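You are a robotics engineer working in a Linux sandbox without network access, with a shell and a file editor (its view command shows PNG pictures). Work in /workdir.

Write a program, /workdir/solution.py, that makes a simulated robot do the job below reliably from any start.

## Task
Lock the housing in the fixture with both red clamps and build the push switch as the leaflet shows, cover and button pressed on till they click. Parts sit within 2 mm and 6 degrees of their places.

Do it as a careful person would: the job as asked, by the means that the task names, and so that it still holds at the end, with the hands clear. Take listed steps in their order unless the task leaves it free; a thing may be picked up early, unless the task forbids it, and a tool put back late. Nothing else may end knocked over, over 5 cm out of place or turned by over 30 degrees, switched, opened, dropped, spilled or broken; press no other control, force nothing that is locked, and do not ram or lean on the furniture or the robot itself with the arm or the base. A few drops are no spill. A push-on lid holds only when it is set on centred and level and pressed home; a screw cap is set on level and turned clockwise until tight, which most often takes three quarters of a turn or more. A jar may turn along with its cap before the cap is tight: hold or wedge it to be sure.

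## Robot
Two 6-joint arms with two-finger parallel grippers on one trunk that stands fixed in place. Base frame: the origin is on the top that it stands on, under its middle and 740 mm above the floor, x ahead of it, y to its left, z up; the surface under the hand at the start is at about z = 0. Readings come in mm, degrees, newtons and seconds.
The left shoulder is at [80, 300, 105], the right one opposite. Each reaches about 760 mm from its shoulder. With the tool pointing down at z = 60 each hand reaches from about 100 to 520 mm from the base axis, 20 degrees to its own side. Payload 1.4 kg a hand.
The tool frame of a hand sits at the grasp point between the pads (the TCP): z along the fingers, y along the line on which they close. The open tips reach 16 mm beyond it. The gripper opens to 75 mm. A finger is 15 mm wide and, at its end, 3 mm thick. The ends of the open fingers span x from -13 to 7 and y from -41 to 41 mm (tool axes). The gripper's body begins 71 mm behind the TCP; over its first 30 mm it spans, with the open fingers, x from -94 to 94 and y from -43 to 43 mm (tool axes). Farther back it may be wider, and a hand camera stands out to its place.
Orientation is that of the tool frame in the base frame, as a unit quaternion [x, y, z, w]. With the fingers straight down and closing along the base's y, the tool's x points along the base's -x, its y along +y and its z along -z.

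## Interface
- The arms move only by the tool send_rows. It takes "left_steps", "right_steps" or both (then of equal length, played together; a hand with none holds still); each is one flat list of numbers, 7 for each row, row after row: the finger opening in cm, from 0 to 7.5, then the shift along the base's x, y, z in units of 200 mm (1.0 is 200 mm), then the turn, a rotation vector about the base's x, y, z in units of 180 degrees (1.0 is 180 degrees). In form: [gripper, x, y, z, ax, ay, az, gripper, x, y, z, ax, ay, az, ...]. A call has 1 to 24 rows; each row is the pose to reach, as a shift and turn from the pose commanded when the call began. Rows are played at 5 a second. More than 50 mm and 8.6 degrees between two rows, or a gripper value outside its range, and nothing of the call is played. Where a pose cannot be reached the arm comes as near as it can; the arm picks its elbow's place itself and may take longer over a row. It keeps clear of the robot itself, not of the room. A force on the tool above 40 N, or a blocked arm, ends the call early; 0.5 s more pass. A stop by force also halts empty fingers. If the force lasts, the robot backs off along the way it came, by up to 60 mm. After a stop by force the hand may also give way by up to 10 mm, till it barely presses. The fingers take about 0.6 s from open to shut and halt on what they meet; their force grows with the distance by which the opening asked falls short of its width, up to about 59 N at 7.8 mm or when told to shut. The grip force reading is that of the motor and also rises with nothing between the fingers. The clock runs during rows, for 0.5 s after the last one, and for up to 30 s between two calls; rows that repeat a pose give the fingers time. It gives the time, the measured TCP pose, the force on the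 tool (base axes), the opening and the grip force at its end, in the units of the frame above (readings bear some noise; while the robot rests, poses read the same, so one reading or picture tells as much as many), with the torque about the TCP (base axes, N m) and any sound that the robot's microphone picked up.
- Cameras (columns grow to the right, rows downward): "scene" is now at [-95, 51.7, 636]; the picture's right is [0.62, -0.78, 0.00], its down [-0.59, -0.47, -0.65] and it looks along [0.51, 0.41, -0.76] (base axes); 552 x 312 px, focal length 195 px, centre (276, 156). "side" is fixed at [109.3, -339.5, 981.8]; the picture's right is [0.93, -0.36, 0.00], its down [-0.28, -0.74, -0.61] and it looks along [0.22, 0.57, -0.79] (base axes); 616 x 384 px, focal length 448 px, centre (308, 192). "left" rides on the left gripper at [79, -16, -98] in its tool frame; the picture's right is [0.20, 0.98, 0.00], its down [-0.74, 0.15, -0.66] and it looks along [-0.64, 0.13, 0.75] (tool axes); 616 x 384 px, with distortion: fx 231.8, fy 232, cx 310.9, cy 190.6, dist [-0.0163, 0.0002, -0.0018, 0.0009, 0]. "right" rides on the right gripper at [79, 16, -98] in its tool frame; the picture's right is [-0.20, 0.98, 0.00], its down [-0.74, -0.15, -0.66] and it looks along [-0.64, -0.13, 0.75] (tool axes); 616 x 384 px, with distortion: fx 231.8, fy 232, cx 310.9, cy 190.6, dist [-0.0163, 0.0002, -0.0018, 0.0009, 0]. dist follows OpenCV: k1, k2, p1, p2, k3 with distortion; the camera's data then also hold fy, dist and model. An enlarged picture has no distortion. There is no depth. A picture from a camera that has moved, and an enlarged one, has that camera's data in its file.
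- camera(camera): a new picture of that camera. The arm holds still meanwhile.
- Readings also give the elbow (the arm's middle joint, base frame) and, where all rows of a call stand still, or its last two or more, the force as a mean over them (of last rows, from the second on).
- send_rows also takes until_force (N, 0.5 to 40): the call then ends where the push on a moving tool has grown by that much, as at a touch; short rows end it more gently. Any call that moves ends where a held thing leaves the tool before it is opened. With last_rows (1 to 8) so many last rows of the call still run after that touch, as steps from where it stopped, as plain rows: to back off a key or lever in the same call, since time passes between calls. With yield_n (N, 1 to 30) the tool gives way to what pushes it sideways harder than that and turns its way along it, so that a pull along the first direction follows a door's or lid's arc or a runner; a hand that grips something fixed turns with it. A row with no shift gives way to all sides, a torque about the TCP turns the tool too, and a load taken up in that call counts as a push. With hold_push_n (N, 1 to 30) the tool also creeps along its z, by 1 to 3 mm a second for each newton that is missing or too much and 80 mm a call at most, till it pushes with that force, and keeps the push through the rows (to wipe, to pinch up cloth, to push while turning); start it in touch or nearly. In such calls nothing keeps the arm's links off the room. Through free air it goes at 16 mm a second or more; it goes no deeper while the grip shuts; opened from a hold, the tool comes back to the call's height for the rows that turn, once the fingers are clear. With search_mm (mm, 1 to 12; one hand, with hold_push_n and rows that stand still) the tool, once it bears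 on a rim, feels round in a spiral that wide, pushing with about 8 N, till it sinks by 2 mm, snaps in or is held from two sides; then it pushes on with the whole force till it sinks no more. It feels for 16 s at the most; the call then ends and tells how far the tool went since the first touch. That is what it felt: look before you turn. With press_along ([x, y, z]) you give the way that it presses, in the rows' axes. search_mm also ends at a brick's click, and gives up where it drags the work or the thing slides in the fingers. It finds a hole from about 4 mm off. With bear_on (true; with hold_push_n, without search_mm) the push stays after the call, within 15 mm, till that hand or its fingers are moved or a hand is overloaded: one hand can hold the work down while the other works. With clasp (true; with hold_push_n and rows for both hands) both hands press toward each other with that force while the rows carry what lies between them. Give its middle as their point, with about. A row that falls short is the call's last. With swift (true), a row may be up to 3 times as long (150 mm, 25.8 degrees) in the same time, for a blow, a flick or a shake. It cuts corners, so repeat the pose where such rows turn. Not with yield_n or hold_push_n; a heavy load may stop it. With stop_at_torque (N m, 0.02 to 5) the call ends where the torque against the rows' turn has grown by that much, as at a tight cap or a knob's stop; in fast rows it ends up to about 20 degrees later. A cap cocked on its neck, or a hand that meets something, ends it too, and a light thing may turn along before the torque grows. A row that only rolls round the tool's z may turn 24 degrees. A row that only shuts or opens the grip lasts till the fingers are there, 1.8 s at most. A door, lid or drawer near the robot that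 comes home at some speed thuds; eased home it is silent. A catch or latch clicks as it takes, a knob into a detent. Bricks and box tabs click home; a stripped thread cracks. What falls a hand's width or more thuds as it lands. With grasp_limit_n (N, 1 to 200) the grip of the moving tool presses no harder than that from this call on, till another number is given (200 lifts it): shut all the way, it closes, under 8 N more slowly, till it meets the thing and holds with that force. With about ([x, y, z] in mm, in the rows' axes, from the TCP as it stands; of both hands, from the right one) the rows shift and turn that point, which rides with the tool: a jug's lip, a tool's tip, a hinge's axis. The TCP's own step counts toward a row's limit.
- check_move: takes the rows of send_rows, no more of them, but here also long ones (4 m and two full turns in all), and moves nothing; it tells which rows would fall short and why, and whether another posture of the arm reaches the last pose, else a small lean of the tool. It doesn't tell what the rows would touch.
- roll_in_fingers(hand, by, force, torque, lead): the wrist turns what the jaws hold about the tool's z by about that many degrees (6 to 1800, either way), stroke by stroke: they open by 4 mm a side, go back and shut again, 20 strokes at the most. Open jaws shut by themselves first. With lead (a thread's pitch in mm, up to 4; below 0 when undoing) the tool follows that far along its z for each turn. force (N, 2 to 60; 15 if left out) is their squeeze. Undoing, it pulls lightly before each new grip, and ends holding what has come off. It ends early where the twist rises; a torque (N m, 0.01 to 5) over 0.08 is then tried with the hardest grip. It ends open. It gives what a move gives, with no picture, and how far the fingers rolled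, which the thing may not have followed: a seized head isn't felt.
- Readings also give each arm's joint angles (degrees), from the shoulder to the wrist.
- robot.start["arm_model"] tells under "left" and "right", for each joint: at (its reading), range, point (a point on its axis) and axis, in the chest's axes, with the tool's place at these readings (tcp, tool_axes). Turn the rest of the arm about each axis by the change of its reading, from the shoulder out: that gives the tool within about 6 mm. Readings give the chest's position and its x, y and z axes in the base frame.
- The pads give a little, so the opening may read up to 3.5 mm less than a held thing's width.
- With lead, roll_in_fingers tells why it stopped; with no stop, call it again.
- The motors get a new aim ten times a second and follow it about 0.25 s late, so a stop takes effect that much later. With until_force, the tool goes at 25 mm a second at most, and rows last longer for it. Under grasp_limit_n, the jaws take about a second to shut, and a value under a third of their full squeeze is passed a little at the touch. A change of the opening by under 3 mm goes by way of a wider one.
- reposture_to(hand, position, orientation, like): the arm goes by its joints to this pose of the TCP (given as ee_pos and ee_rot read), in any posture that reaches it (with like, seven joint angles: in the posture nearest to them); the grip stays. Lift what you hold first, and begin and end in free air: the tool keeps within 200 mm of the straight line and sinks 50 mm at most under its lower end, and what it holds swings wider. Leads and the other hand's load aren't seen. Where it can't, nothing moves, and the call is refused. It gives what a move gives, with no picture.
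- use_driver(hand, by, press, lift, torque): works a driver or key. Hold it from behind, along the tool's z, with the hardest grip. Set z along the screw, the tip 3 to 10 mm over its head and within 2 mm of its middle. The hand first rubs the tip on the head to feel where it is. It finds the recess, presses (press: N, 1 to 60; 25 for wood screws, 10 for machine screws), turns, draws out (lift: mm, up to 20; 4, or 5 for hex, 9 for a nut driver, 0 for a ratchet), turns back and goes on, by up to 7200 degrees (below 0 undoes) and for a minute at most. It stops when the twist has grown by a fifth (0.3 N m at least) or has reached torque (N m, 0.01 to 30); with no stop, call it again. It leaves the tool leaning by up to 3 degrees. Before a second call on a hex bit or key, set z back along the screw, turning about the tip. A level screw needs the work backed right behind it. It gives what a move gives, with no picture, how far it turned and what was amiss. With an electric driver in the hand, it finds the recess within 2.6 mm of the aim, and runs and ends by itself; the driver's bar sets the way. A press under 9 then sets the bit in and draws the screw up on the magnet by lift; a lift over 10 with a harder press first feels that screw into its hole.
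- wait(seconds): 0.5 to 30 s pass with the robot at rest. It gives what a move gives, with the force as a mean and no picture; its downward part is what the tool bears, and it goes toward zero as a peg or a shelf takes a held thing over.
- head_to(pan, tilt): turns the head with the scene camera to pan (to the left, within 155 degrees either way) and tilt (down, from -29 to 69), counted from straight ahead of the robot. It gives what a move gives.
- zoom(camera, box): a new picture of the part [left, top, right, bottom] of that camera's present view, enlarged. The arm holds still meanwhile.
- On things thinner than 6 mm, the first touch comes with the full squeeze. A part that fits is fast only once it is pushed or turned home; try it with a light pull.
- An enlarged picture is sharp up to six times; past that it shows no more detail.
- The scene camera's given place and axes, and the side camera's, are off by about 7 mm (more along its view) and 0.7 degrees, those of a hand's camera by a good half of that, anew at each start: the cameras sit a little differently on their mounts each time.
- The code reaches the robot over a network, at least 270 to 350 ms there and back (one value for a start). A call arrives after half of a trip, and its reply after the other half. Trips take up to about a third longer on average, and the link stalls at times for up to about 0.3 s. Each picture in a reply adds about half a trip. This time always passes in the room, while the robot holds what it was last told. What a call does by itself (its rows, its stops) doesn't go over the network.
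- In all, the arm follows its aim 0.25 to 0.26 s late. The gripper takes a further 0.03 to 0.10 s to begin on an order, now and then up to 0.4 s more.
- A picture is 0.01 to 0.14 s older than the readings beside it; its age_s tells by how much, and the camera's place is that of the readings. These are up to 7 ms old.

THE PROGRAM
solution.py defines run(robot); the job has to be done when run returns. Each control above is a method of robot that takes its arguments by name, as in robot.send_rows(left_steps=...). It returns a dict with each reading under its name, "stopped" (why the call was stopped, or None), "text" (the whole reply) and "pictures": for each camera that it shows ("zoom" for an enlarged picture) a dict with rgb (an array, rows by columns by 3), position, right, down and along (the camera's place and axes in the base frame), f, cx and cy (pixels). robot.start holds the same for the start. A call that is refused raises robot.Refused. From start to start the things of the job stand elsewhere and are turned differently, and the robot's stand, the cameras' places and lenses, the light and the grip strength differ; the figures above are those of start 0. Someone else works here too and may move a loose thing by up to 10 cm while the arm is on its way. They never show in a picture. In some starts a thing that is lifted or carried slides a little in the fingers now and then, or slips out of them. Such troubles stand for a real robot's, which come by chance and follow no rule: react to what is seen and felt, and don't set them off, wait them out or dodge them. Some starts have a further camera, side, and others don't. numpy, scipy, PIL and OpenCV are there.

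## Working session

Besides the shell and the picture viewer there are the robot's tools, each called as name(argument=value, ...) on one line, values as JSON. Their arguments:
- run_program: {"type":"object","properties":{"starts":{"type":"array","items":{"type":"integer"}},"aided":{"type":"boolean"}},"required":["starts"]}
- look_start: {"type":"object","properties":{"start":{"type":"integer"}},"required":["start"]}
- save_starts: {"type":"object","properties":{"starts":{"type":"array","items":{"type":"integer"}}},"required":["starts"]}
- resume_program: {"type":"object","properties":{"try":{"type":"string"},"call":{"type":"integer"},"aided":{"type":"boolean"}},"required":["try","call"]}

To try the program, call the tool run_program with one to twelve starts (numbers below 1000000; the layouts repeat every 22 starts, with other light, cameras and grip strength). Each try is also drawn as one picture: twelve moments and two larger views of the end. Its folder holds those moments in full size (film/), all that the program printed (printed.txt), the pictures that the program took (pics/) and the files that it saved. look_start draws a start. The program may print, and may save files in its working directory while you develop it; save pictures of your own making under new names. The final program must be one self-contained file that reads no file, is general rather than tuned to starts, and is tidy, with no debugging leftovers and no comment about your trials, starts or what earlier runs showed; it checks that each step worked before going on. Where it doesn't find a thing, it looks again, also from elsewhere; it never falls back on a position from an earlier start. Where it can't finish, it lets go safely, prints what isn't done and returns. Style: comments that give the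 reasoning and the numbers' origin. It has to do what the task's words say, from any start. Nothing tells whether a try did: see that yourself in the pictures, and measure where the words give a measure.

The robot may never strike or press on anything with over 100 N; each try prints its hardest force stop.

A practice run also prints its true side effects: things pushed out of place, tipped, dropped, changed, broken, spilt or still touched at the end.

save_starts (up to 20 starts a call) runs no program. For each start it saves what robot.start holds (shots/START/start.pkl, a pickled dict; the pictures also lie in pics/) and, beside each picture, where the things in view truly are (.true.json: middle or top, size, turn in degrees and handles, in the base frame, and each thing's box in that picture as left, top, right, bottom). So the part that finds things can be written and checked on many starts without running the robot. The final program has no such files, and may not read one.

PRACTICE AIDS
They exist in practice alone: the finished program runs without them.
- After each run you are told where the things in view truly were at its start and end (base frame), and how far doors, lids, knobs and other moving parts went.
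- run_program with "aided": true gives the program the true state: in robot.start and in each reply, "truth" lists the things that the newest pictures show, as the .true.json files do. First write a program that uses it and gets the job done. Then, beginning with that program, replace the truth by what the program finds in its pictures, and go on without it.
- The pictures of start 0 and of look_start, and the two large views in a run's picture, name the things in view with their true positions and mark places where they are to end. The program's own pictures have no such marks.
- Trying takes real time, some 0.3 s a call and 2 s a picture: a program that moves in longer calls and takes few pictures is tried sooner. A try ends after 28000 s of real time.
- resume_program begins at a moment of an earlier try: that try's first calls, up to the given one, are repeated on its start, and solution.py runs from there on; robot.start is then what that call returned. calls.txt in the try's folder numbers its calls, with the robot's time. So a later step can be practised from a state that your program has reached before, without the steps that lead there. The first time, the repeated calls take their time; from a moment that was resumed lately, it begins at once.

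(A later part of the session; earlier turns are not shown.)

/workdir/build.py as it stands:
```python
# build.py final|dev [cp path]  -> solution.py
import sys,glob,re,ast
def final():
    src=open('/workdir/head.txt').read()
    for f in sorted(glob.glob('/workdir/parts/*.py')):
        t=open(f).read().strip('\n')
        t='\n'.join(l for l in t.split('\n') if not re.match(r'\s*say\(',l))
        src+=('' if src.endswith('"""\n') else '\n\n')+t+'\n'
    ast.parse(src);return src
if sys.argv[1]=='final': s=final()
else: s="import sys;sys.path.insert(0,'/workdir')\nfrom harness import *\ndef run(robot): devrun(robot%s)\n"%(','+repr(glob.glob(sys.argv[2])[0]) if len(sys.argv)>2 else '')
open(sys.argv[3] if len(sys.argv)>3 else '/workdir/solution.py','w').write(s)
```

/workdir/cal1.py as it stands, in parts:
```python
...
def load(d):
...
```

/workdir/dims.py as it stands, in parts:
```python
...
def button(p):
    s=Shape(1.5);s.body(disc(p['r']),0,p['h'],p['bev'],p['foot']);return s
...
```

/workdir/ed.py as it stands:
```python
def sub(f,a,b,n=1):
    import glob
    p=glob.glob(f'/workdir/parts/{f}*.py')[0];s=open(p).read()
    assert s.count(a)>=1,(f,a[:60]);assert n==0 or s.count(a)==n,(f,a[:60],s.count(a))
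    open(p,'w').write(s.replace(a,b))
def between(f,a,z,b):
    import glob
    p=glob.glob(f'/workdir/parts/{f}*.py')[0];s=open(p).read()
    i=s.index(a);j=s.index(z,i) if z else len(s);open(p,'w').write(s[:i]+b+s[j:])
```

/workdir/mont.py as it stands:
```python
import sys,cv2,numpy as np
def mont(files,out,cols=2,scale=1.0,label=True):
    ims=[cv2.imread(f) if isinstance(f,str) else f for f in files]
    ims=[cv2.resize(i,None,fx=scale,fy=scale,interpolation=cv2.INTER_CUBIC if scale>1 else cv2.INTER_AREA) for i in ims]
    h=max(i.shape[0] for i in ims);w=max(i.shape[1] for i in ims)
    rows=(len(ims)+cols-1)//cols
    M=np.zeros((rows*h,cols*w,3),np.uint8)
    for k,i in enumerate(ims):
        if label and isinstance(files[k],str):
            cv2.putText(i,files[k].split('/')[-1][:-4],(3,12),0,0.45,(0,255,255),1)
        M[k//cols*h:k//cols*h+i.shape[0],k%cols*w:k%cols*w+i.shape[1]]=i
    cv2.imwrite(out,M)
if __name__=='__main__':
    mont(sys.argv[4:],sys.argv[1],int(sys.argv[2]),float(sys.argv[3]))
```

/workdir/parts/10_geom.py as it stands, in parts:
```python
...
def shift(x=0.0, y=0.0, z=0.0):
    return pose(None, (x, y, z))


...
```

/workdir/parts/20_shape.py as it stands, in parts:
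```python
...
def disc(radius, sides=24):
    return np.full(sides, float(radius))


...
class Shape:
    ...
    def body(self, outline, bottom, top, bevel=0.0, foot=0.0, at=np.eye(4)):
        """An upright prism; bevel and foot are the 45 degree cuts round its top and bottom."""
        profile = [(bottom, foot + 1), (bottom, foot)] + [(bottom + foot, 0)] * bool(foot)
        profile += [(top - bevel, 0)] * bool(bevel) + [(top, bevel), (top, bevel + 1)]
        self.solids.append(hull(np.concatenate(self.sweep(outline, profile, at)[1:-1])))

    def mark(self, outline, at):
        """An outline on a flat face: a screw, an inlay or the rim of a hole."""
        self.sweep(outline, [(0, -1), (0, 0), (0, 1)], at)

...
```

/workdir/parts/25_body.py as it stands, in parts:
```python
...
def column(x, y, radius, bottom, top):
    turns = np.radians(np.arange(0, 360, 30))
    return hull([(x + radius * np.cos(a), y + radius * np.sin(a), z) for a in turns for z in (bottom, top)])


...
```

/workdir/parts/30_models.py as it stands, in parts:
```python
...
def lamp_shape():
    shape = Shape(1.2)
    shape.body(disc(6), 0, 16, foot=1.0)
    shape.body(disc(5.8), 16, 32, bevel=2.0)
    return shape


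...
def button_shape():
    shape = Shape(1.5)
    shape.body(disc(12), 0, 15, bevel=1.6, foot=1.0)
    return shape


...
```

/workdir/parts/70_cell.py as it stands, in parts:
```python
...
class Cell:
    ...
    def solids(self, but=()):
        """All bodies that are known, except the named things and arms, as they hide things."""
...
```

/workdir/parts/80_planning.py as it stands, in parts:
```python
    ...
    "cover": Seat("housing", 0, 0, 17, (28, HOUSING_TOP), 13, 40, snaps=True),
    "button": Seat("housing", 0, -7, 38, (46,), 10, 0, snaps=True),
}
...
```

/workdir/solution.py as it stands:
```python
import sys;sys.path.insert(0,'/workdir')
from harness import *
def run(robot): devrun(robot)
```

```bash
cd /workdir && python3 - <<'EOF'
import json,glob
for f in sorted(glob.glob('shots/0/pics/*.true.json'))[:1]+sorted(glob.glob('shots/0/*.true.json'))[:1]:
    d=json.load(open(f));print(f)
    for t in (d if isinstance(d,list) else d.get('things',d)): print(t)
EOF
ls shots/0 shots/0/pics | head -30; sed -n 60,268p parts/80_planning.py
```

```text
shots/0/pics/000_left.true.json
{'name': 'long switch housing', 'centre': [477.0, 576.0, 11.0], 'size': [132.0, 56.0, 22.0], 'yaw': 173.0, 'tilt': 0, 'foot_top_z': [0.0, 22.0], 'box': [450, 159, 560, 240]}
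{'name': 'orange mains terminal', 'centre': [598.0, 337.0, 13.0], 'size': [22.0, 29.0, 25.0], 'yaw': 164.0, 'tilt': 0, 'foot_top_z': [0.0, 25.0], 'box': [297, 233, 321, 259]}
{'name': 'green load terminal', 'centre': [214.0, -23.0, 13.0], 'size': [22.0, 29.0, 25.0], 'yaw': -57.0, 'tilt': 0, 'foot_top_z': [0.0, 25.0]}
{'name': 'contact unit', 'centre': [488.0, 197.0, 20.0], 'size': [26.0, 29.0, 39.0], 'yaw': -150.0, 'tilt': 0, 'foot_top_z': [0.0, 39.0], 'box': [189, 181, 203, 189]}
{'name': 'cord grip', 'centre': [415.0, 125.0, 12.0], 'size': [22.0, 9.0, 24.0], 'yaw': 173.0, 'tilt': 0, 'foot_top_z': [0.0, 24.0], 'box': [96, 93, 111, 107]}
{'name': 'cord grip', 'centre': [215.0, 177.0, 12.0], 'size': [22.0, 9.0, 24.0], 'yaw': -44.0, 'tilt': 0, 'foot_top_z': [0.0, 24.0]}
{'name': 'pilot lamp', 'centre': [683.0, 332.0, 16.0], 'size': [12.0, 12.0, 32.0], 'yaw': 21.0, 'tilt': 0, 'foot_top_z': [0.0, 32.0], 'box': [292, 268, 299, 288]}
{'name': 'switch cover', 'centre': [207.0, 296.0, 10.0], 'size': [104.0, 56.0, 19.0], 'yaw': -114.0, 'tilt': 0, 'foot_top_z': [0.0, 19.0]}
{'name': 'button cap', 'centre': [203.0, 67.0, 8.0], 'size': [24.0, 24.0, 15.0], 'yaw': 105.0, 'tilt': 0, 'foot_top_z': [0.0, 15.0]}
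{'name': 'left swing clamp', 'centre': [442.0, 270.0, 83.0], 'handles': [[443.0, 268.0, 91.0]], 'moves': 'turns', 'axis': [0.0, 0.0, 1.0], 'pivot': [444.0, 267.0, 71.0], 'now': 0.0, 'shut_open': [90.0, 0.0], 'box': [245, 163, 296, 215]}
{'name': 'right swing clamp', 'centre': [324.0, 152.0, 83.0], 'handles': [[326.0, 151.0, 91.0]], 'moves': 'turns', 'axis': [0.0, 0.0, -1.0], 'pivot': [327.0, 150.0, 71.0], 'now': 0.0, 'shut_open': [90.0, 0.0]}
{'name': 'leaflet', 'centre': [538.0, -27.0, 133.0], 'size': [420.0, 193.0, 265.0], 'yaw': -136.0, 'tilt': 0, 'foot_top_z': [0.0, 265.0], 'box': [-7, 86, 168, 392]}
shots/0:
pics
start.pkl

shots/0/pics:
000_left.json
000_left.png
000_left.true.json
000_right.json
000_right.png
000_right.true.json
000_scene.json
000_scene.png
000_scene.true.json
000_side.json
000_side.png
000_side.true.json
    by its middle, so that it can be set down on another face.  A long one may be taken near an end."""
    kind, holds, found = kind_of(name), [], []
    rest = max(kind.rests(), key=lambda rest: rest[2, :3] @ T[2, :3])
    low, high = extent(kind, rest)
    for yaw in range(0, 360, 30 if kind.period == 0 and abs(rest[2, 2]) > 0.9 else 90):
        length, width = (high - low)[[1, 0] if yaw % 180 == 90 else [0, 1]]
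        for along in (0, -36, 36) if length > 100 else (0,):
            x, y, _ = (low + high) / 2 + along * rot_z(yaw)[:, 0]
            depth = SEATS[name].depth if tilt_of(rest) < 1 else high[2] / 2 + 7
            holds.append((x, y, high[2] - depth, yaw, width, abs(along) / 18))
    if tilt_of(rest) < 1:
        holds += [(x, y, top - 9, yaw, width, 2) for x, y, top, yaw, width in HANDLES.get(name, ())]
    for (x, y, lowest, yaw, width, cost), pitch, (turn, slope) in product(holds, PITCHES, skews):
        skew = np.radians(np.hypot(turn, slope))
        span = width / np.cos(skew) + 24 * np.tan(skew)         # the part faces up to 24 mm of each finger
        if span < FULL_OPENING - 8:
            # The lowest corner of the fingertips is at the given height; on a slope, that of the upper one.
            below_pad = 4 * np.cos(np.radians(pitch)) + 6 * abs(np.sin(np.radians(pitch)))
            point = np.array([x, y, max(lowest - width / 2 * np.tan(np.radians(abs(slope))), 2.5) + below_pad])
            found.append(Grasp(inv(rest) @ pinch(point, yaw, pitch), width, cost + (pitch / 25) ** 2 + (turn / 12) ** 2 + (slope / 9) ** 2,
                               inv(rest) @ pinch(point, yaw + turn, pitch, slope), span))
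    return found


class Planner(Finder):
    def __init__(self, robot):
        super().__init__(robot)
        self.failures = []          # (side, tool pose) of attempts that came to nothing
        self.stages = {}

    def seat(self, name, turn=0.0, z=None):
        seat = SEATS[name]
        return self.pose(seat.base) @ upright(seat.x, seat.y, turn, seat.z if z is None else z)

    def misgivings(self, arm, poses):
        """A cost for tool poses like those that failed before, and for calling on the farther arm."""
        costs = np.full(len(poses), 1.5 * (arm.side != self.order[0]))
        for side, T in self.failures:
            apart = np.linalg.norm((poses - T)[:, :3, 3], axis=1) / 40, np.linalg.norm((poses - T)[:, :3, :3], axis=(1, 2)) / 0.5
            costs += 4 * (side == arm.side) * np.exp(-np.square(apart).sum(0))
        return costs

    def awkwardness(self, arm, poses, openings, solids, needed, vertical):
        """A cost for each tool pose and the last 40 mm to it; infinite where it cannot be done or
        leaves less than the needed room (mm)."""
        poses, openings = np.reshape(poses, (-1, 4, 4)), np.round(openings) + np.zeros(len(poses))
        joints = np.stack([arm.solve(backed_off(poses, distance, vertical)) for distance in (0, 15, 40)], 1)
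        room = arm.room(joints).min(1)
        costs = np.where(room > 1, 3 / (1 + np.abs(room)), np.inf)
        for opening in np.unique(openings):
            index = np.flatnonzero(np.isfinite(costs) & (openings == opening))
            if len(index):
                # The floor is let down by what the hand's balls allow for errors, as the bench has been measured.
                # A guard is only roughly known, and at worst the robot refuses the move, so it may be tried.
                clear = self.clearance(arm, joints[index].reshape(-1, 6), opening, solids, floor=-3, daring=14).reshape(-1, 3).min(1)
                costs[index] += np.interp(arm.guard(joints[index, 0], opening), (-12, -2, 2, 12), (30, 20, 5, 0))
                costs[index] += np.where(clear > needed, 2 / (1 + np.abs(clear - needed)), np.inf)
        return costs + self.misgivings(arm, poses)

    def pick_costs(self, arm, name, options):
        """Cost and finger opening for each grasp.  The fingers stray by up to 4 mm as they come down,
        so they open wide where there is room."""
        solids, poses = self.obstacles(arm, name), self.pose(name) @ [grasp.approach for grasp in options]
        best, spans = (np.full(len(options), np.inf), np.zeros(len(options))), np.array([grasp.span for grasp in options])
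        for gap in (19, 12, 7):
            openings = np.minimum(2 * np.ceil((spans + gap) / 2), FULL_OPENING)
            costs = self.awkwardness(arm, poses, openings, solids, 2.5 if gap > 7 else 0.5, self.belief.parent[name] is not None)
            costs += np.array([grasp.cost for grasp in options]) + np.square(np.maximum(19 - (openings - spans), 0) / 4.5)
            best = np.minimum(costs, best[0]), np.where(costs < best[0], openings, best[1])
        body = apply(self.pose(name), kind_of(name).corners[::2])
        for k in np.flatnonzero(np.isfinite(best[0])):      # the hand camera has to see the part
            best[0][k] += 30 * hidden(body, apply(poses[k], arm.mount[:3, 3]), solids).mean() ** 2
        return best

    def fitting_costs(self, arm, name, options):
        """Cost and best turn in its seat for each grasp.  The camera has to look down into the seat,
        which it does up to a lean of about 35 degrees."""
        turns, solids = np.arange(0, 360, kind_of(name).period or 45), self.obstacles(arm, name)
        leans, costs = 180 - np.array([tilt_of(grasp.T) for grasp in options]), np.full((len(options), len(turns)), np.inf)
        usable = np.flatnonzero(leans < 35)
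        if len(usable):
            poses = [self.seat(name, turn, SEATS[name].z + 3) @ options[k].T for k in usable for turn in turns]
            openings = np.repeat([options[k].width + 4 for k in usable], len(turns))
            costs[usable] = self.awkwardness(arm, poses, openings, solids, 0.5, True).reshape(len(usable), -1)
        off_middle = np.array([norm(apply(grasp.T, PAD)[:2]) for grasp in options])      # it would tilt under the push
        return costs.min(1) + (leans / 25) ** 2 + (off_middle / 12) ** 2, turns[costs.argmin(1)]

    def free_places(self, name):
        """Level poses on bare bench where a part has room: at up to 20 spots, well apart, by preference
        roomy, in easy reach and near to where it is."""
        kind, solids = kind_of(name), self.solids((*SIDES, name))
        cells = GRID[ndimage.binary_erosion(ndimage.binary_closing(self.bench, iterations=2), iterations=2)]
        room = np.min([solid.distance(cells + (0, 0, 5)) for solid in solids], 0) - min(kind.size) / 2
        reach, away = (np.linalg.norm((cells - point)[:, :2], axis=1) for point in (shoulder(self.order[0]), self.pose(name)[:3, 3]))
        merit, spots = np.where(room > 25, np.minimum(room, 90) - 0.3 * np.maximum(np.abs(reach - 380) - 100, 0) - 0.15 * away, -np.inf), []
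        while len(spots) < 20 and np.isfinite(merit).any():
            spots.append(cells[merit.argmax()])
            merit[np.linalg.norm(cells - spots[-1], axis=1) < 75] = -np.inf
        places = np.reshape([upright(*spot[:2], yaw) for spot in spots for yaw in range(0, 360, 30)], (-1, 4, 4))
        return places[gaps(carried(places, self.load_points(name, shift(z=2))), 0, solids) > 15]

    def list_stages(self, name):
        """Where a part could be set down.  Upright, the cost left is that of the best grasp from which
        it can be fitted; on its side it needs one more turn in the air, upside down two."""
        if name not in self.stages:
            places = self.free_places(name)
            options, left = grasps(name, np.eye(4)), np.full(len(places), 1.5 * STAGING)
            for arm in self.arms.values():
                fitting = self.fitting_costs(arm, name, options)[0]
                for k in np.argsort(fitting)[:min(10, np.isfinite(fitting).sum())]:
                    picking = self.awkwardness(arm, places @ options[k].T, min(options[k].width + 19, FULL_OPENING),
                                               self.obstacles(arm, name), 2.5, False)
                    left = np.minimum(left, picking + options[k].cost + fitting[k])
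            self.stages[name] = [Stage(places, rest, left if tilt_of(rest) < 1 else STAGING * (1 + tilt_of(rest) / 90))
                                 for rest in kind_of(name).rests()]
        return self.stages[name]

    def staging(self, arm, name, grasp):
        """The best way to set down a part in this hold, as (cost, its pose at the touch, its pose at rest).
        It may touch down on an edge, leaning by under half the angle at which it would topple."""
        kind, best, solids = kind_of(name), (np.inf, None, None), self.obstacles(arm, name)
        for places, rest, left in self.list_stages(name):
            tool, (low, high) = rest @ grasp.T, extent(kind, rest)
            pitch = np.degrees(np.arctan2(tool[2, 0], -tool[2, 2]))
            topple = np.degrees(np.arctan2(np.abs(tool[1::-1, 1]) @ (high - low)[:2], high[2]))
            lean = pitch - np.clip(pitch, -42, 30)
            if abs(tool[2, 1]) > 0.45 or abs(lean) > topple / 2 + 10:
                continue
            lean = np.clip(lean, -topple / 2, topple / 2)
            touch = from_twist(np.r_[0, 0, 0, -lean * tool[:3, 1]]) @ rest
            touch = shift(z=-apply(touch, kind.corners)[:, 2].min()) @ touch
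            costs = STAGING + left + abs(lean) / 8 + np.linalg.norm((places - self.pose(name))[:, :3, 3], axis=1) / 400
            trial = np.flatnonzero((costs < best[0]) & (arm.room(arm.solve(places @ touch @ grasp.T)) > 1))
            trial = trial[np.argsort(costs[trial])[:30]]
            costs = costs[trial] + self.awkwardness(arm, places[trial] @ touch @ grasp.T, min(grasp.width + 14, FULL_OPENING), solids, 2.5, False)
            if len(trial) and costs.min() < best[0]:
                best = costs.min(), places[trial[costs.argmin()]] @ touch, places[trial[costs.argmin()]] @ rest
        return best

    def choose_grasp(self, name):
        """The cost, arm, grasp and opening that bring a part to its seat most easily, at once or by stages."""
        best = (np.inf,)
        for skews, enough in ((SKEWS[:1], 2 * STAGING), (SKEWS[1:], np.inf)):
            options, choices = grasps(name, self.pose(name), skews), []
            for arm in self.arms.values():
                picking, openings = self.pick_costs(arm, name, options)
                usable = np.argsort(picking)[:min(np.isfinite(picking).sum(), 60)]
                fitting = self.fitting_costs(arm, name, [options[k] for k in usable])[0]
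                choices += [(picking[k], cost, arm, options[k], openings[k]) for k, cost in zip(usable, fitting)]
            best = min([best] + [(picking + fitting, *choice) for picking, fitting, *choice in choices], key=lambda choice: choice[0])
            for picking, _, arm, grasp, opening in sorted(choices, key=lambda choice: choice[0])[:30]:
                if picking + STAGING + 2 < best[0]:
                    best = min(best, (picking + self.staging(arm, name, grasp)[0], arm, grasp, opening), key=lambda choice: choice[0])
            if best[0] < enough:
                break
        say("choice", name, round(best[0], 1), np.isfinite(best[0]) and (best[1].side, fmt(best[2].T), fmt(inv(best[2].T) @ best[2].approach), best[3]))
        return best

    def unease(self, name, places):
        """How badly (mm) places on the bench suit a part: beyond a steep hand's reach, close to a shoulder, or hemmed in."""
        reach = np.min([np.linalg.norm((places - shoulder(side))[:, :2], axis=1) for side in SIDES], 0)
        room = np.min([solid.distance(places * (1, 1, 0) + (0, 0, 5)) for solid in self.solids((*SIDES, name))], 0)
        return np.maximum(reach - 480, 0) + np.maximum(200 - reach, 0) + np.maximum(45 - room, 0)

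    def catches(self, name):
        """Where fingertips could rake a part, as (cost, point, direction, gain for each length of stroke).
        They should reach 7 mm beyond its trailing edge.  On its top they only catch in a pocket, or
        tip it over, which brings it nearer too."""
        T, solids, found = self.pose(name), self.solids((*SIDES, name)), []
        body = [solid.moved(T) for solid in kind_of(name).shape.solids if solid.radius > 9]      # not the plunger
        middle = np.r_[body[0].middle[:2], max(solid.corners[:, 2].max() for solid in body) - 2]
        outline = self.load_points(name, shift(z=3) @ T)
        far = min(norm(middle - shoulder(side)) for side in SIDES) > 680
        for way, side, _ in (rot_z(bearing).T for bearing in range(0, 360, 20)):
            room = gaps(outline + (STROKES[:, None] * way)[:, None], 0, solids)
            free = room > min(3, room[0] - 0.5)
            gains = (self.unease(name, middle[None]) - self.unease(name, middle + STROKES[:, None] * way)) * free.cumprod()
            for aside, beyond in product((0, -0.25, 0.25), (7, 3, -6, -14, -24) if far else (7,)) if gains.max() > 10 else ():
                ray = middle + aside * np.ptp(outline @ side) * side - np.arange(-40, 80)[:, None] * way
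                within = ray[np.min([solid.distance(ray) for solid in body], 0) < 0.5]
                if len(within) > 8 - beyond:
                    found.append(((7 - beyond) / 4 + 2 * (beyond < 0) + 8 * abs(aside), within[-1] - beyond * way, way, gains))
        return sorted(found, key=lambda catch: catch[0] - catch[3].max() / 20)

    def choose_stroke(self, name):
        """The cost, the arm, the tool's pose in the part and the move by which to rake a part to a better place.
        A hand that leans should be drawn back along itself, or it may squeeze the part outward."""
        T, tips, best = self.pose(name), lattice((-6, 6), (-2.8, 2.8), [TIP]), (np.inf,)
        own = [solid.moved(T) for solid in kind_of(name).shape.solids]
        for (cost, point, way, gains), arm in product(self.catches(name), self.arms.values()):
            if cost - gains.max() / 20 > best[0]:
                break
            x, y, _ = point - shoulder(arm.side)
            turns = [rot_z(np.degrees(np.arctan2(y, x))) @ rot_y(pitch) @ rot_z(roll) @ DOWN
                     for pitch in (*range(-72, -40, 3), *range(-40, 41, 10)) for roll in range(-112, 113, 16)]
            poses = np.array([pose(R, point - R @ tips[(tips @ R[2]).argmin()]) for R in turns])
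            joints = arm.solve(np.array([shift(*length * way) @ poses for length in STROKES]))
            solids, usable, rooms = self.obstacles(arm, name), np.flatnonzero(arm.room(joints[0]) > 0), np.full(len(poses), 30.0)
            usable = usable[self.clearance(arm, arm.solve(shift(z=10) @ poses[usable]), 0, own) > 0.5]
            costs = cost + 1 + poses[:, 2, 2] + 8 * (np.linalg.norm(poses[:, :2, 2], axis=1) + poses[:, :3, 2] @ way)
            costs += self.misgivings(arm, poses)
            for length, gain, along in zip(STROKES, gains, joints):
                usable = usable[arm.room(along[usable]) > 0]
                rooms[usable] = np.minimum(rooms[usable], self.clearance(arm, along[usable], 0, solids, floor=-4))
                usable = usable[rooms[usable] > 1]
                for k in usable if gain > 10 else ():
                    best = min(best, (costs[k] + 6 / (1 + rooms[k]) - gain / 20, arm, inv(T) @ poses[k], length * way), key=lambda choice: choice[0])
        say("stroke", name, best[0], len(best) > 1 and (best[1].side, fmt(T @ best[2]), np.round(best[1].solve(T @ best[2])), best[3], apply(best[2], (0, 0, TIP))))
        return best
```

```bash
cd /workdir && python3 - <<'EOF'
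from ed import *
sub('30','''    shape.body(disc(6), 0, 16, foot=1.0)
    shape.body(disc(5.8), 16, 32, bevel=2.0)
''','''    shape.body(disc(6), 0, 15.5, foot=0.75)
    shape.body(disc(6), 15.5, 30, bevel=1.0)
    shape.mark(disc(5), shift(z=30))
    shape.solids.append(column(0, 0, 3, 30, 32))        # the dome shows no edge
''')
sub('30','shape.body(disc(12), 0, 15, bevel=1.6, foot=1.0)','shape.body(disc(12), 0, 15.3, bevel=2.5, foot=1.25)')
sub('80','Seat("housing", 0, -7, 38, (46,), 10, 0, snaps=True)','Seat("housing", 0, -7, 39.5, (46,), 10, 0, snaps=True)')
EOF
cat > head.txt <<'EOF'
"""Clamp the housing in the fixture and build the push switch on it.

The leaflet's order is: housing into the nest, both clamps shut, contact unit, orange terminal on the
left, green terminal on the right, both cord grips, pilot lamp, cover, button.

The pockets leave under half a millimetre of play, while the arms' readings are off by millimetres and
degrees.  So the program goes by sight: it fits wire-frame shapes of the things to enlarged pictures,
and one filter keeps the poses of all things together with the errors of the joints and the cameras.
A held part and its seat are measured in the same picture, so those errors drop out between them.

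Each step is a loop that asks where its part is now and does the next useful thing: find it, rake it
nearer, pick it up, set it down for a better grasp, fit it or press it.  The loop ends when the part
is seen in its seat and, for clamps, cover and button, the click bears that out.  A part that was moved,
has slid or has dropped is thus simply taken up again from wherever it is.
"""
EOF
cp -r parts parts_bak_ctx8; python3 build.py final /workdir/final.py; python3 -c "import final"; wc final.py; cat parts/45_search.py parts/50_belief.py; python3 build.py final
```

```text
# ======================================================================================
# Searching pictures
# ======================================================================================

BENCH_TINT = np.array([-0.16, 0.16])        # log red/green and log blue/green of the blue bench top


class Search:
    """Finds things on a level surface in one view: their colour suggests places, a coarse
    comparison of edges and colours gives the turn, and the fit has the last word."""

    def __init__(self, view, others):
        self.view, self.others, self.fields, self.maps = view, others, {}, {}
        log = np.log(view.smooth + 8)
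        tint = np.dstack([log[..., 0] - log[..., 1], log[..., 2] - log[..., 1], log[..., 1]])
        # The bench is the reference for colour, which takes out the light and the camera's cast.
        sparse = tint[::4, ::4].reshape(-1, 3)
        bench = sparse[np.linalg.norm(sparse[:, :2] - BENCH_TINT, axis=1) < 0.11]
        self.tint = tint - np.float32(np.median(bench, 0) if len(bench) > 200 else [*BENCH_TINT, 4.9])
        self.bench = self.likeness((0, 0, -0.2), (0.04, 0.04, 0.6))

    def likeness(self, tint, spreads):
        d = (self.tint - np.float32(tint)) / np.float32(spreads)
        return np.exp(-np.square(np.einsum("ijk,ijk->ij", d, d) / 9))      # flat-topped, ends at 3 spreads

    def colour(self, kind):
        if kind not in self.maps:
            self.maps[kind] = self.likeness(kind.tint, kind.spreads) * (1 - self.bench)
        return self.maps[kind]

    def ridges(self, pixels):
        """Edges as vectors at twice their normal's angle, spread over about so many pixels."""
        level = max(0, int(round(2 * np.log2(pixels))))
        if level not in self.fields:
            blur = 0.6 * 2 ** (level / 2)
            log = np.log(cv2.GaussianBlur(self.view.smooth, (0, 0), blur) + 30)
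            gx, gy = (cv2.Sobel(log, cv2.CV_32F, *order, scale=blur / 8) for order in ((1, 0), (0, 1)))
            xx, yy, xy = (np.einsum("ijk,ijk->ij", a, b) for a, b in ((gx, gx), (gy, gy), (gx, gy)))
            self.fields[level] = np.dstack([xx - yy, 2 * xy]) / (xx + yy + 0.04 ** 2)[..., None]
        return self.fields[level]

    def in_sight(self, points):
        seen = self.view.inside(self.view.project(points))
        seen[seen] = ~hidden(points[seen], self.view.eye, self.others)
        return seen

    def patches(self, kind, height, middle, reach, allowed):
        """Middles of the patches of the kind's colour that have bench round them, the best first.
        They are sought at this height, within reach of a middle, where the test allows."""
        step = 1.5 * kind.grain
        xs = np.arange(-reach, reach + step, step)
        points = np.stack(np.broadcast_arrays(middle[0] + xs[:, None], middle[1] + xs, height), -1)
        uv = self.view.project(points)
        value = sample_image(self.colour(kind), uv)
        strong = value > 0.2
        strong[strong] = allowed(points[strong]) & self.in_sight(points[strong])
        size = max(1, np.ptp(kind.coloured[:, 0]) / 5 / step)
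        value = ndimage.gaussian_filter(value * strong, size)
        bench = ndimage.uniform_filter(sample_image(self.bench, uv) * self.view.inside(uv), int(3.5 * kind.radius / step))
        peaks = np.argwhere((value == ndimage.maximum_filter(value, int(4 * size + 3))) & (value > 0.1) & (bench > 0.1))
        return [points[i, j] for i, j in sorted(peaks, key=lambda ij: -(value * np.minimum(bench, 0.6))[tuple(ij)])]

    def slide(self, kind, T, reach):
        """Try the thing at T and on a level grid round it.  Gives the best score (up to 1) and pose."""
        view, shape = self.view, kind.sketch
        seen = seen_samples(view, shape, T, self.others)
        if seen.sum() < 6:
            return 0.0, T
        _, normal, _, span = view.edges_of(shape, T, seen)
        steps = kind.grain * np.arange(-np.ceil(reach / kind.grain), np.ceil(reach / kind.grain) + 1)
        moves = np.stack(np.broadcast_arrays(steps[:, None], steps, 0), -1).reshape(-1, 1, 3)

        def under(image, points):
            return sample_image(image, view.pixels(apply(inv(view.T), points) + moves @ view.T[:3, :3]))

        pixels = kind.grain * view.f / norm(view.eye - T[:3, 3])
        doubled = np.c_[normal[:, 0] ** 2 - normal[:, 1] ** 2, 2 * normal[:, 0] * normal[:, 1]]
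        edges = (under(self.ridges(pixels), apply(T, shape.samples[seen, :3])) * doubled).sum(2) @ span / span.sum()
        score = 0.5 * edges
        # Its own colour should show inside it, and the bench round its outline; what is hidden counts half.
        inside = apply(T, kind.coloured)
        outline = cv2.convexHull(view.project(apply(T, kind.corners)).astype(np.float32))[:, 0]
        outline = np.concatenate([outline + t * (np.roll(outline, 1, 0) - outline) for t in (0.25, 0.75)])
        around = view.on_plane(outline + 2.5 * pixels * unit(outline - outline.mean(0)), 0)
        for weight, image, points in ((0.3, self.colour(kind), inside), (0.2, self.bench, around)):
            score += weight * np.where(self.in_sight(points), under(image, points), 0.5).mean(1)
        best = np.argmax(score)
        return score[best], shift(*moves[best, 0]) @ T

    def locate(self, kind, place, reach, rests, covariance, turns=None):
        """Best fit of a thing whose colour is near this place, in any of these rests, and at any turn
        unless their range is given."""
        step = min(20, np.degrees(1.5 * kind.grain / kind.radius))
        trials = []
        for k, rest in enumerate(rests):
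            first, last = turns or (0, kind.period if tilt_of(rest) < 1 else 360)
            for yaw in np.linspace(first, last, max(1, int((last - first) / step)), endpoint=False):
                T = upright(0, 0, yaw) @ rest
                T = shift(*(place - apply(T, kind.coloured).mean(0))[:2]) @ T
                trials.append((*self.slide(kind, T, reach), k, yaw))
        trials.sort(key=lambda trial: -trial[0])
        fits, tried = [], []
        for score, T, k, yaw in trials:
            if len(fits) < 4 and score > 0.8 * trials[0][0] > 0.36 and all(k != j or abs(wrap(yaw - y)) > 35 for j, y in tried):
                tried.append((k, yaw))
                fit = fit_shape([self.view], kind.shape, T, covariance(T), self.others, capture=kind.grain)
                fit.score = self.slide(kind, fit.T, 0)[0]
                fit.guess, fit.quality = T, fit.support + fit.score
                fits.append(fit)
        fits.sort(key=lambda fit: -fit.quality)
        if fits:
            fits[0].margin = fits[0].quality - max([f.quality for f in fits[1:] if norm(to_twist(inv(f.T) @ fits[0].T)[3:]) > 20] + [0])
        return fits[0] if fits else None
# ======================================================================================
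# What the robot believes.  One Kalman filter holds the arms' errors, the cameras' mounts and the
# poses of all things, so each picture both places what it shows and calibrates the arm that took it.
# ======================================================================================

# Rough masses of the links as (link, middle of mass, kg); only the pattern of their moments counts.
MASSES = ((1, (0, 0, 130), 1.2), (2, (130, 0, 50), 0.9), (3, (20, 0, -50), 0.4), (4, (0, 0, -20), 0.4), (5, (-10, 0, -70), 0.7))
DRIFT = spread(1.8, 1.8, 1.8, 0.5, 0.5, 0.5)        # what offsets and sag leave unexplained at the tool


def error_terms(side, joints):
    """True less read joint angles are this matrix times the arm's errors: an offset for each joint,
    and a sag in proportion to the moment of gravity (N m) for the second to fifth."""
    frames = link_frames(side, joints)
    terms = np.tile(np.eye(6, 10), np.shape(joints)[:-1] + (1, 1))
    for j in range(1, 5):
        axis = frames[j][..., :3, JOINT_AXES[j]]
        for link, middle, mass in MASSES[j - 1:]:
            lever = (frames[link] @ (*middle, 1))[..., :3] - frames[j][..., :3, 3]
            terms[..., j, 5 + j] += 0.00981 * mass * (lever[..., 0] * axis[..., 1] - lever[..., 1] * axis[..., 0])
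    return terms


def level_spread(T, along, up, lean, turn):
    """Covariance, in its own frame, of a thing at T whose errors are told in level axes."""
    A = adjoint(inv(pose(T[:3, :3])))
    return A @ spread(along, along, up, lean, lean, turn) @ A.T


class Belief:
    """A tree of frames.  Each has a pose in its parent and an uncertain twist in its own axes."""

    def __init__(self):
        self.P = np.zeros((0, 0))
        self.rows, self.value, self.parent = {}, {}, {}
        self.read = {}          # each arm's joint angles as read, and the head's pose as given

    def put(self, name, value, covariance, parent=None):
        if name not in self.rows:
            self.rows[name] = slice(len(self.P), len(self.P) + len(covariance))
            self.P = np.pad(self.P, (0, len(covariance)))
        rows = self.rows[name]
        self.P[rows] = self.P[:, rows] = 0
        self.P[rows, rows] = covariance
        self.value[name], self.parent[name] = value, parent

    def add_arm(self, side, joints, camera):
        self.read[side] = joints
        self.put(side, np.zeros(10), spread(1.2, 1.8, 1.8, 2.5, 2, 2, 0.15, 0.3, 0.5, 0.5))
        self.put(side + " tool", np.eye(4), DRIFT, side)
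        self.put(side + " camera", camera, spread(3, 3, 4, 0.4, 0.4, 0.4), side + " tool")

    def loosen(self, name, covariance):
        self.P[self.rows[name], self.rows[name]] += covariance

    def arm_moved(self, side, joints):
        """The drift of one posture tells little of another 60 degrees away, and each move adds to it."""
        travel = norm(joints - self.read[side])
        keep = np.exp(-travel / 60 - 0.01 * min(travel, 1))
        self.read[side], name = joints, side + " tool"
        self.value[name] = from_twist(keep * to_twist(self.value[name]))
        self.P[self.rows[name]] *= keep
        self.P[:, self.rows[name]] *= keep
        self.loosen(name, (1 - keep ** 2) * DRIFT)

    def bias(self, side, joints):
        return error_terms(side, joints) @ self.value[side]

    def frame(self, name):
        """Pose in the base frame, and how its twist depends on the filter's state."""
        J = np.zeros((6, len(self.P)))
        if name in (None, "head"):
            return self.read.get(name, np.eye(4)), J
        if name in SIDES:
            terms = error_terms(name, self.read[name])
            *links, T = link_frames(name, self.read[name] + terms @ self.value[name])
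            turns = np.array([adjoint(inv(T) @ link)[:, 3 + axis] for link, axis in zip(links, JOINT_AXES)])
            J[:, self.rows[name]] = turns.T @ terms
            return T, J
        T, J = self.frame(self.parent[name])
        J = adjoint(inv(self.value[name])) @ J
        J[:, self.rows[name]] = np.eye(6)
        return T @ self.value[name], J

    def pose(self, name):
        return self.frame(name)[0]

    def relative(self, origin, name):
        (A, JA), (B, JB) = self.frame(origin), self.frame(name)
        T = inv(A) @ B
        return T, JB - adjoint(inv(T)) @ JA

    def doubt(self, origin, name):
        """Covariance of a frame's twist as seen from another."""
        J = self.relative(origin, name)[1]
        return J @ self.P @ J.T

    def attach(self, name, parent):
        """From now on the frame rides with another parent."""
        self.value[name], J = self.relative(parent, name)
        self.parent[name] = parent
        A = np.eye(len(self.P))
        A[self.rows[name]] = J
        self.P = A @ self.P @ A.T

    def observe(self, origin, name, T, information, pull, floor):
        """Take in that a frame lies at T (base frame) if the origin is where it is believed to be.
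        The floor is the covariance of the error that no amount of information removes."""
        J = self.relative(origin, name)[1]
        pull = pull + information @ to_twist(inv(self.pose(name)) @ T)
        gain = self.P @ J.T @ np.linalg.inv(np.eye(6) + information @ (J @ self.P @ J.T + floor))
        change = gain @ pull
        self.P -= gain @ information @ J @ self.P
        self.P = (self.P + self.P.T) / 2
        for key, rows in self.rows.items():
            self.value[key] = self.value[key] + change[rows] if key in SIDES else self.value[key] @ from_twist(change[rows])Traceback (most recent call last):
  File "<string>", line 1, in <module>
    import final
ModuleNotFoundError: No module named 'final'
wc: final.py: No such file or directory
```

```bash
cd /workdir && python3 -c "import solution" && wc solution.py && grep -n "say\b\|fmt(" solution.py; python3 -m pyflakes solution.py 2>&1 | head -20; awk 'length>140' solution.py | wc -l
```

```text
  2301  15219 123074 solution.py
python3.13: No module named pyflakes
13
```

run_program(starts=[0])

```text
start 0: the simulator could not run this start; take another
```

```bash
cd /workdir; ls -t runs | head -5; ls -la runs/$(ls -t runs | head -1); df -h . | tail -1; du -sh runs; free -m
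```

```text
036_start0
035_start16
035_start20
035_start18
035_start10
total 148
drwxr-xr-x  4 agent agent   4096 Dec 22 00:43 .
drwxr-xr-x 67 agent agent   4096 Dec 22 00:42 ..
drwxr-xr-x  2 agent agent  12288 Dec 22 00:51 .link
drwxr-xr-x  2 agent agent   4096 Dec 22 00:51 pics
-rw-r--r--  1 agent agent      0 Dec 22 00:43 printed.txt
-rw-r--r--  1 agent agent 123074 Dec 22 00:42 solution.py
/dev/vda        252G  4.5G   77G   6% /
2.8G	runs
               total        used        free      shared  buff/cache   available
Mem:            3987         369        3603          13         244        3617
Swap:              0           0           0
```

```bash
cd /workdir && ls -la --time-style=full-iso runs/036_start0/pics | tail -5; ls runs/036_start0/pics | wc -l; ls -a runs/035_start16 | grep -v cp_; ls runs/035_start16/pics | wc -l; ps aux --sort=-%mem | head -5
```

```text
-rw-r--r-- 1 agent agent 294434 1970-01-01 00:00:00.000000000 +0000 151_zoom.png
-rw-r--r-- 1 agent agent    194 1970-01-01 00:00:00.000000000 +0000 153_zoom.json
-rw-r--r-- 1 agent agent 295290 1970-01-01 00:00:00.000000000 +0000 153_zoom.png
-rw-r--r-- 1 agent agent    195 1970-01-01 00:00:00.000000000 +0000 155_zoom.json
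-rw-r--r-- 1 agent agent 298470 1970-01-01 00:00:00.000000000 +0000 155_zoom.png
122
.
..
calls.txt
film
film.png
fits
pics
printed.txt
solution.py
trace.txt
372
USER       PID %CPU %MEM    VSZ   RSS TTY      STAT START   TIME COMMAND
root         1  0.5  0.3  68380 13944 ?        S<Ll Dec21   2:12 /process_api --firecracker-init --addr 0.0.0.0:2024 --max-ws-buffer-size 32768 --block-local-connections --log-vsock-port 5002 --control-vsock-port 5001 --listen-vsock-port 2024 --tcp-readiness-only --auth-required
agent      447  0.0  0.1   6056  5008 ?        Ss   Dec21   0:01 bash /dev/fd/3
agent     7634  0.0  0.1   7112  4208 ?        R    00:51   0:00 ps aux --sort=-%mem
```

```bash
cd /workdir && python3 mont.py v/a.png 3 0.7 $(ls runs/036_start0/pics/*.png | tail -6)
```

```text
(no output)
```

View /workdir/v/a.png

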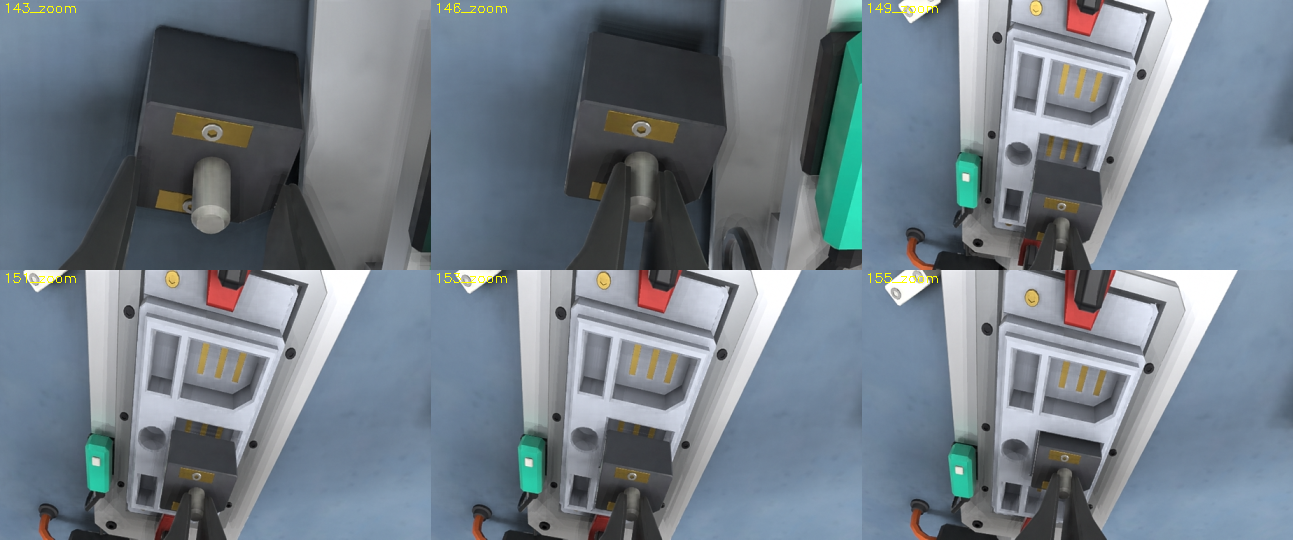

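run_program(starts=[1,8])

```text
start 1: the program ran to its end; ended at 849 s after 394 calls; force stops 0; side effects: none; picture: runs/037_start1/film.png
truly, at the start (base frame, mm): long switch housing middle [637.0, 475.0, 11.0], turned -94.0 degrees; orange mains terminal middle [592.0, 257.0, 13.0], turned 140.0 degrees; green load terminal middle [138.0, 244.0, 13.0], turned 112.0 degrees; contact unit middle [590.0, 338.0, 20.0], turned -142.0 degrees; cord grip middle [126.0, 33.0, 12.0], turned 142.0 degrees; cord grip middle [88.0, 141.0, 12.0], turned 165.0 degrees; pilot lamp middle [491.0, 246.0, 16.0], turned 105.0 degrees; switch cover middle [185.0, -47.0, 10.0], turned 39.0 degrees; button cap middle [361.0, 24.0, 8.0], turned 51.0 degrees; left swing clamp middle [371.0, 199.0, 83.0], turned to 0.0 degrees (shut 90.0, open 0.0); right swing clamp middle [253.0, 82.0, 83.0], turned to 0.0 degrees (shut 90.0, open 0.0); leaflet middle [491.0, -89.0, 133.0], turned -130.0 degrees
truly, at the end (base frame, mm): long switch housing middle [315.0, 138.0, 73.0], turned -135.0 degrees; orange mains terminal middle [334.0, 167.0, 82.0], turned -135.0 degrees; green load terminal middle [286.0, 119.0, 82.0], turned -135.0 degrees; contact unit middle [310.0, 143.0, 89.0], turned -135.0 degrees; cord grip middle [303.0, 102.0, 81.0], turned -135.0 degrees; cord grip middle [351.0, 150.0, 81.0], turned -135.0 degrees; pilot lamp middle [327.0, 126.0, 85.0], turned -25.0 degrees; switch cover middle [315.0, 138.0, 89.0], turned -135.0 degrees; button cap middle [310.0, 143.0, 109.0], turned 7.0 degrees; left swing clamp middle [371.0, 194.0, 83.0], turned to 90.0 degrees (shut 90.0, open 0.0); leaflet middle [491.0, -89.0, 133.0], turned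 -130.0 degrees; right swing clamp middle [259.0, 82.0, 83.0], turned to 90.0 degrees (shut 90.0, open 0.0)
truly, parts that move: left swing clamp turns from 90 (shut) to 0 (open) degrees: 0 at the start, 0 to 90 on the way, 90 at the end; right swing clamp turns from 90 (shut) to 0 (open) degrees: 0 at the start, 0 to 90 on the way, 90 at the end
the switch is built and clamped

start 8: the program ran to its end; ended at 1359 s after 480 calls; force stops 0; side effects: none; picture: runs/037_start8/film.png
truly, at the start (base frame, mm): long switch housing middle [206.0, 488.0, 11.0], turned 30.0 degrees; orange mains terminal middle [401.0, 570.0, 13.0], turned -87.0 degrees; green load terminal middle [146.0, 52.0, 13.0], turned 20.0 degrees; contact unit middle [113.0, 372.0, 20.0], turned 135.0 degrees; cord grip middle [352.0, -226.0, 12.0], turned 84.0 degrees; cord grip middle [428.0, -163.0, 12.0], turned -58.0 degrees; pilot lamp middle [324.0, 356.0, 16.0], turned -137.0 degrees; switch cover middle [-15.0, 151.0, 10.0], turned -36.0 degrees; button cap middle [217.0, -97.0, 8.0], turned -14.0 degrees; left swing clamp middle [221.0, 303.0, 83.0], turned to 0.0 degrees (shut 90.0, open 0.0); leaflet middle [461.0, 259.0, 133.0], turned -94.0 degrees; right swing clamp middle [221.0, 137.0, 83.0], turned to 0.0 degrees (shut 90.0, open 0.0)
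truly, at the end (base frame, mm): long switch housing middle [225.0, 220.0, 73.0], turned -90.0 degrees; orange mains terminal middle [218.0, 254.0, 82.0], turned -90.0 degrees; green load terminal middle [218.0, 186.0, 82.0], turned -90.0 degrees; contact unit middle [218.0, 220.0, 89.0], turned -90.0 degrees; cord grip middle [242.0, 186.0, 81.0], turned 90.0 degrees; cord grip middle [242.0, 254.0, 81.0], turned -90.0 degrees; pilot lamp middle [241.0, 219.0, 85.0], turned -51.0 degrees; switch cover middle [225.0, 220.0, 89.0], turned -90.0 degrees; button cap middle [218.0, 220.0, 109.0], turned -8.0 degrees; left swing clamp middle [225.0, 299.0, 83.0], turned to 90.0 degrees (shut 90.0, open 0.0); right swing clamp middle [225.0, 141.0, 83.0], turned to 90.0 degrees (shut 90.0, open 0.0); leaflet middle [461.0, 259.0, 133.0], turned -94.0 degrees
truly, parts that move: left swing clamp turns from 90 (shut) to 0 (open) degrees: 0 at the start, 0 to 90 on the way, 90 at the end; right swing clamp turns from 90 (shut) to 0 (open) degrees: 0 at the start, 0 to 90 on the way, 90 at the end
setback: the left arm reports: out of reach
setback: the left arm reports: out of reach
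setback: the contact unit is not where it was
setback: the second cord grip is not where it was
the switch is built and clamped
```

View /workdir/runs/037_start8/film.png

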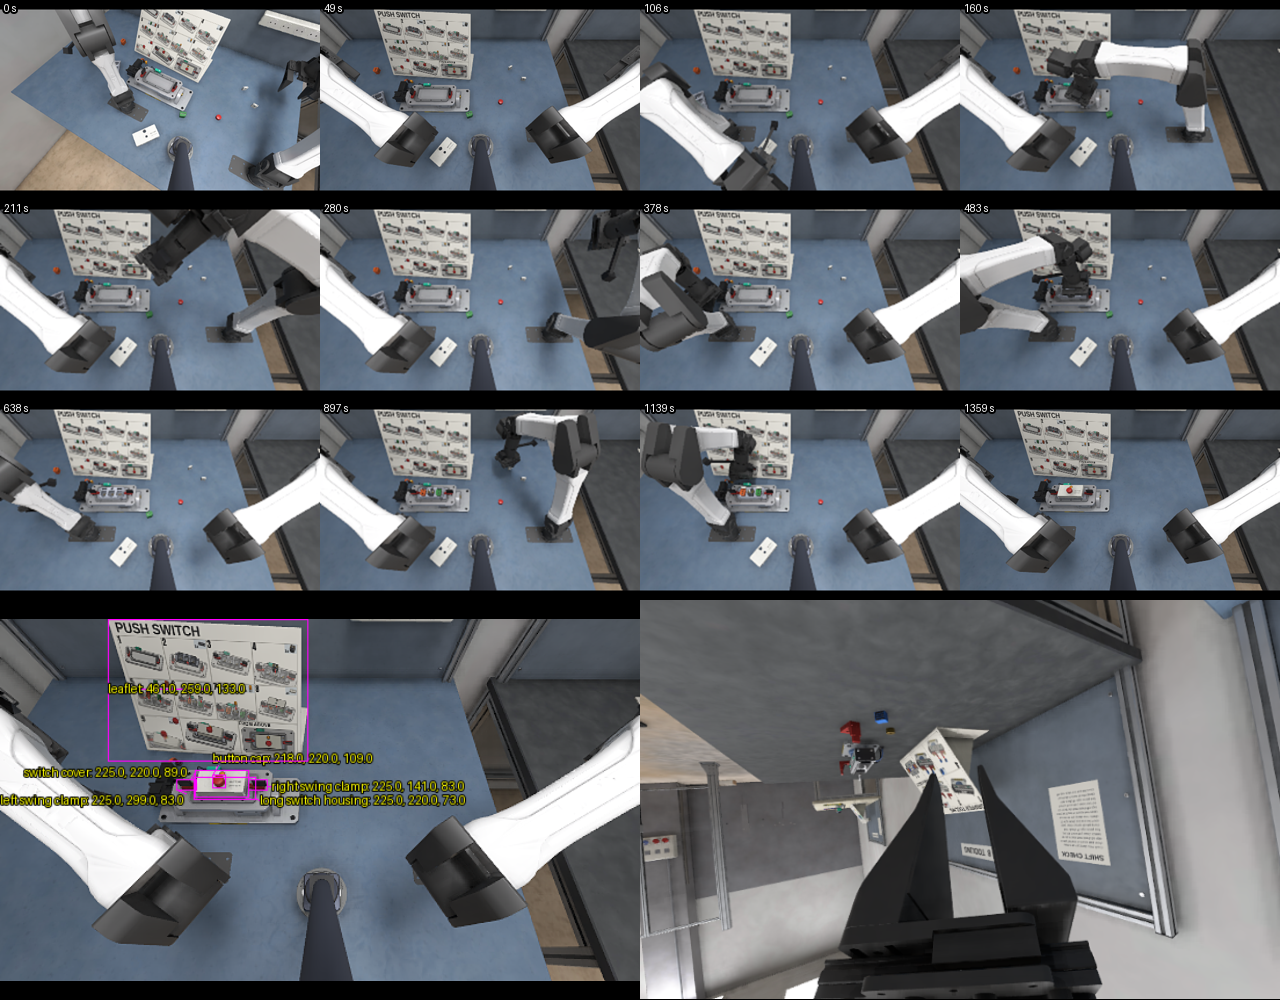

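```bash
cd /workdir; cp solution.py safe_037.py; grep -n -i "reach" runs/037_start8/calls.txt | cut -c1-300 | head; sed -n 1,3p runs/037_start8/calls.txt | cut -c1-300; wc runs/037_start8/calls.txt
```

```text
1 1.0 s reposture_to
2 4.2 s send_rows
3 5.2 s reposture_to
 480 1920 9725 runs/037_start8/calls.txt
```

```bash
cd /workdir && python3 build.py dev
```

```text
(no output)
```

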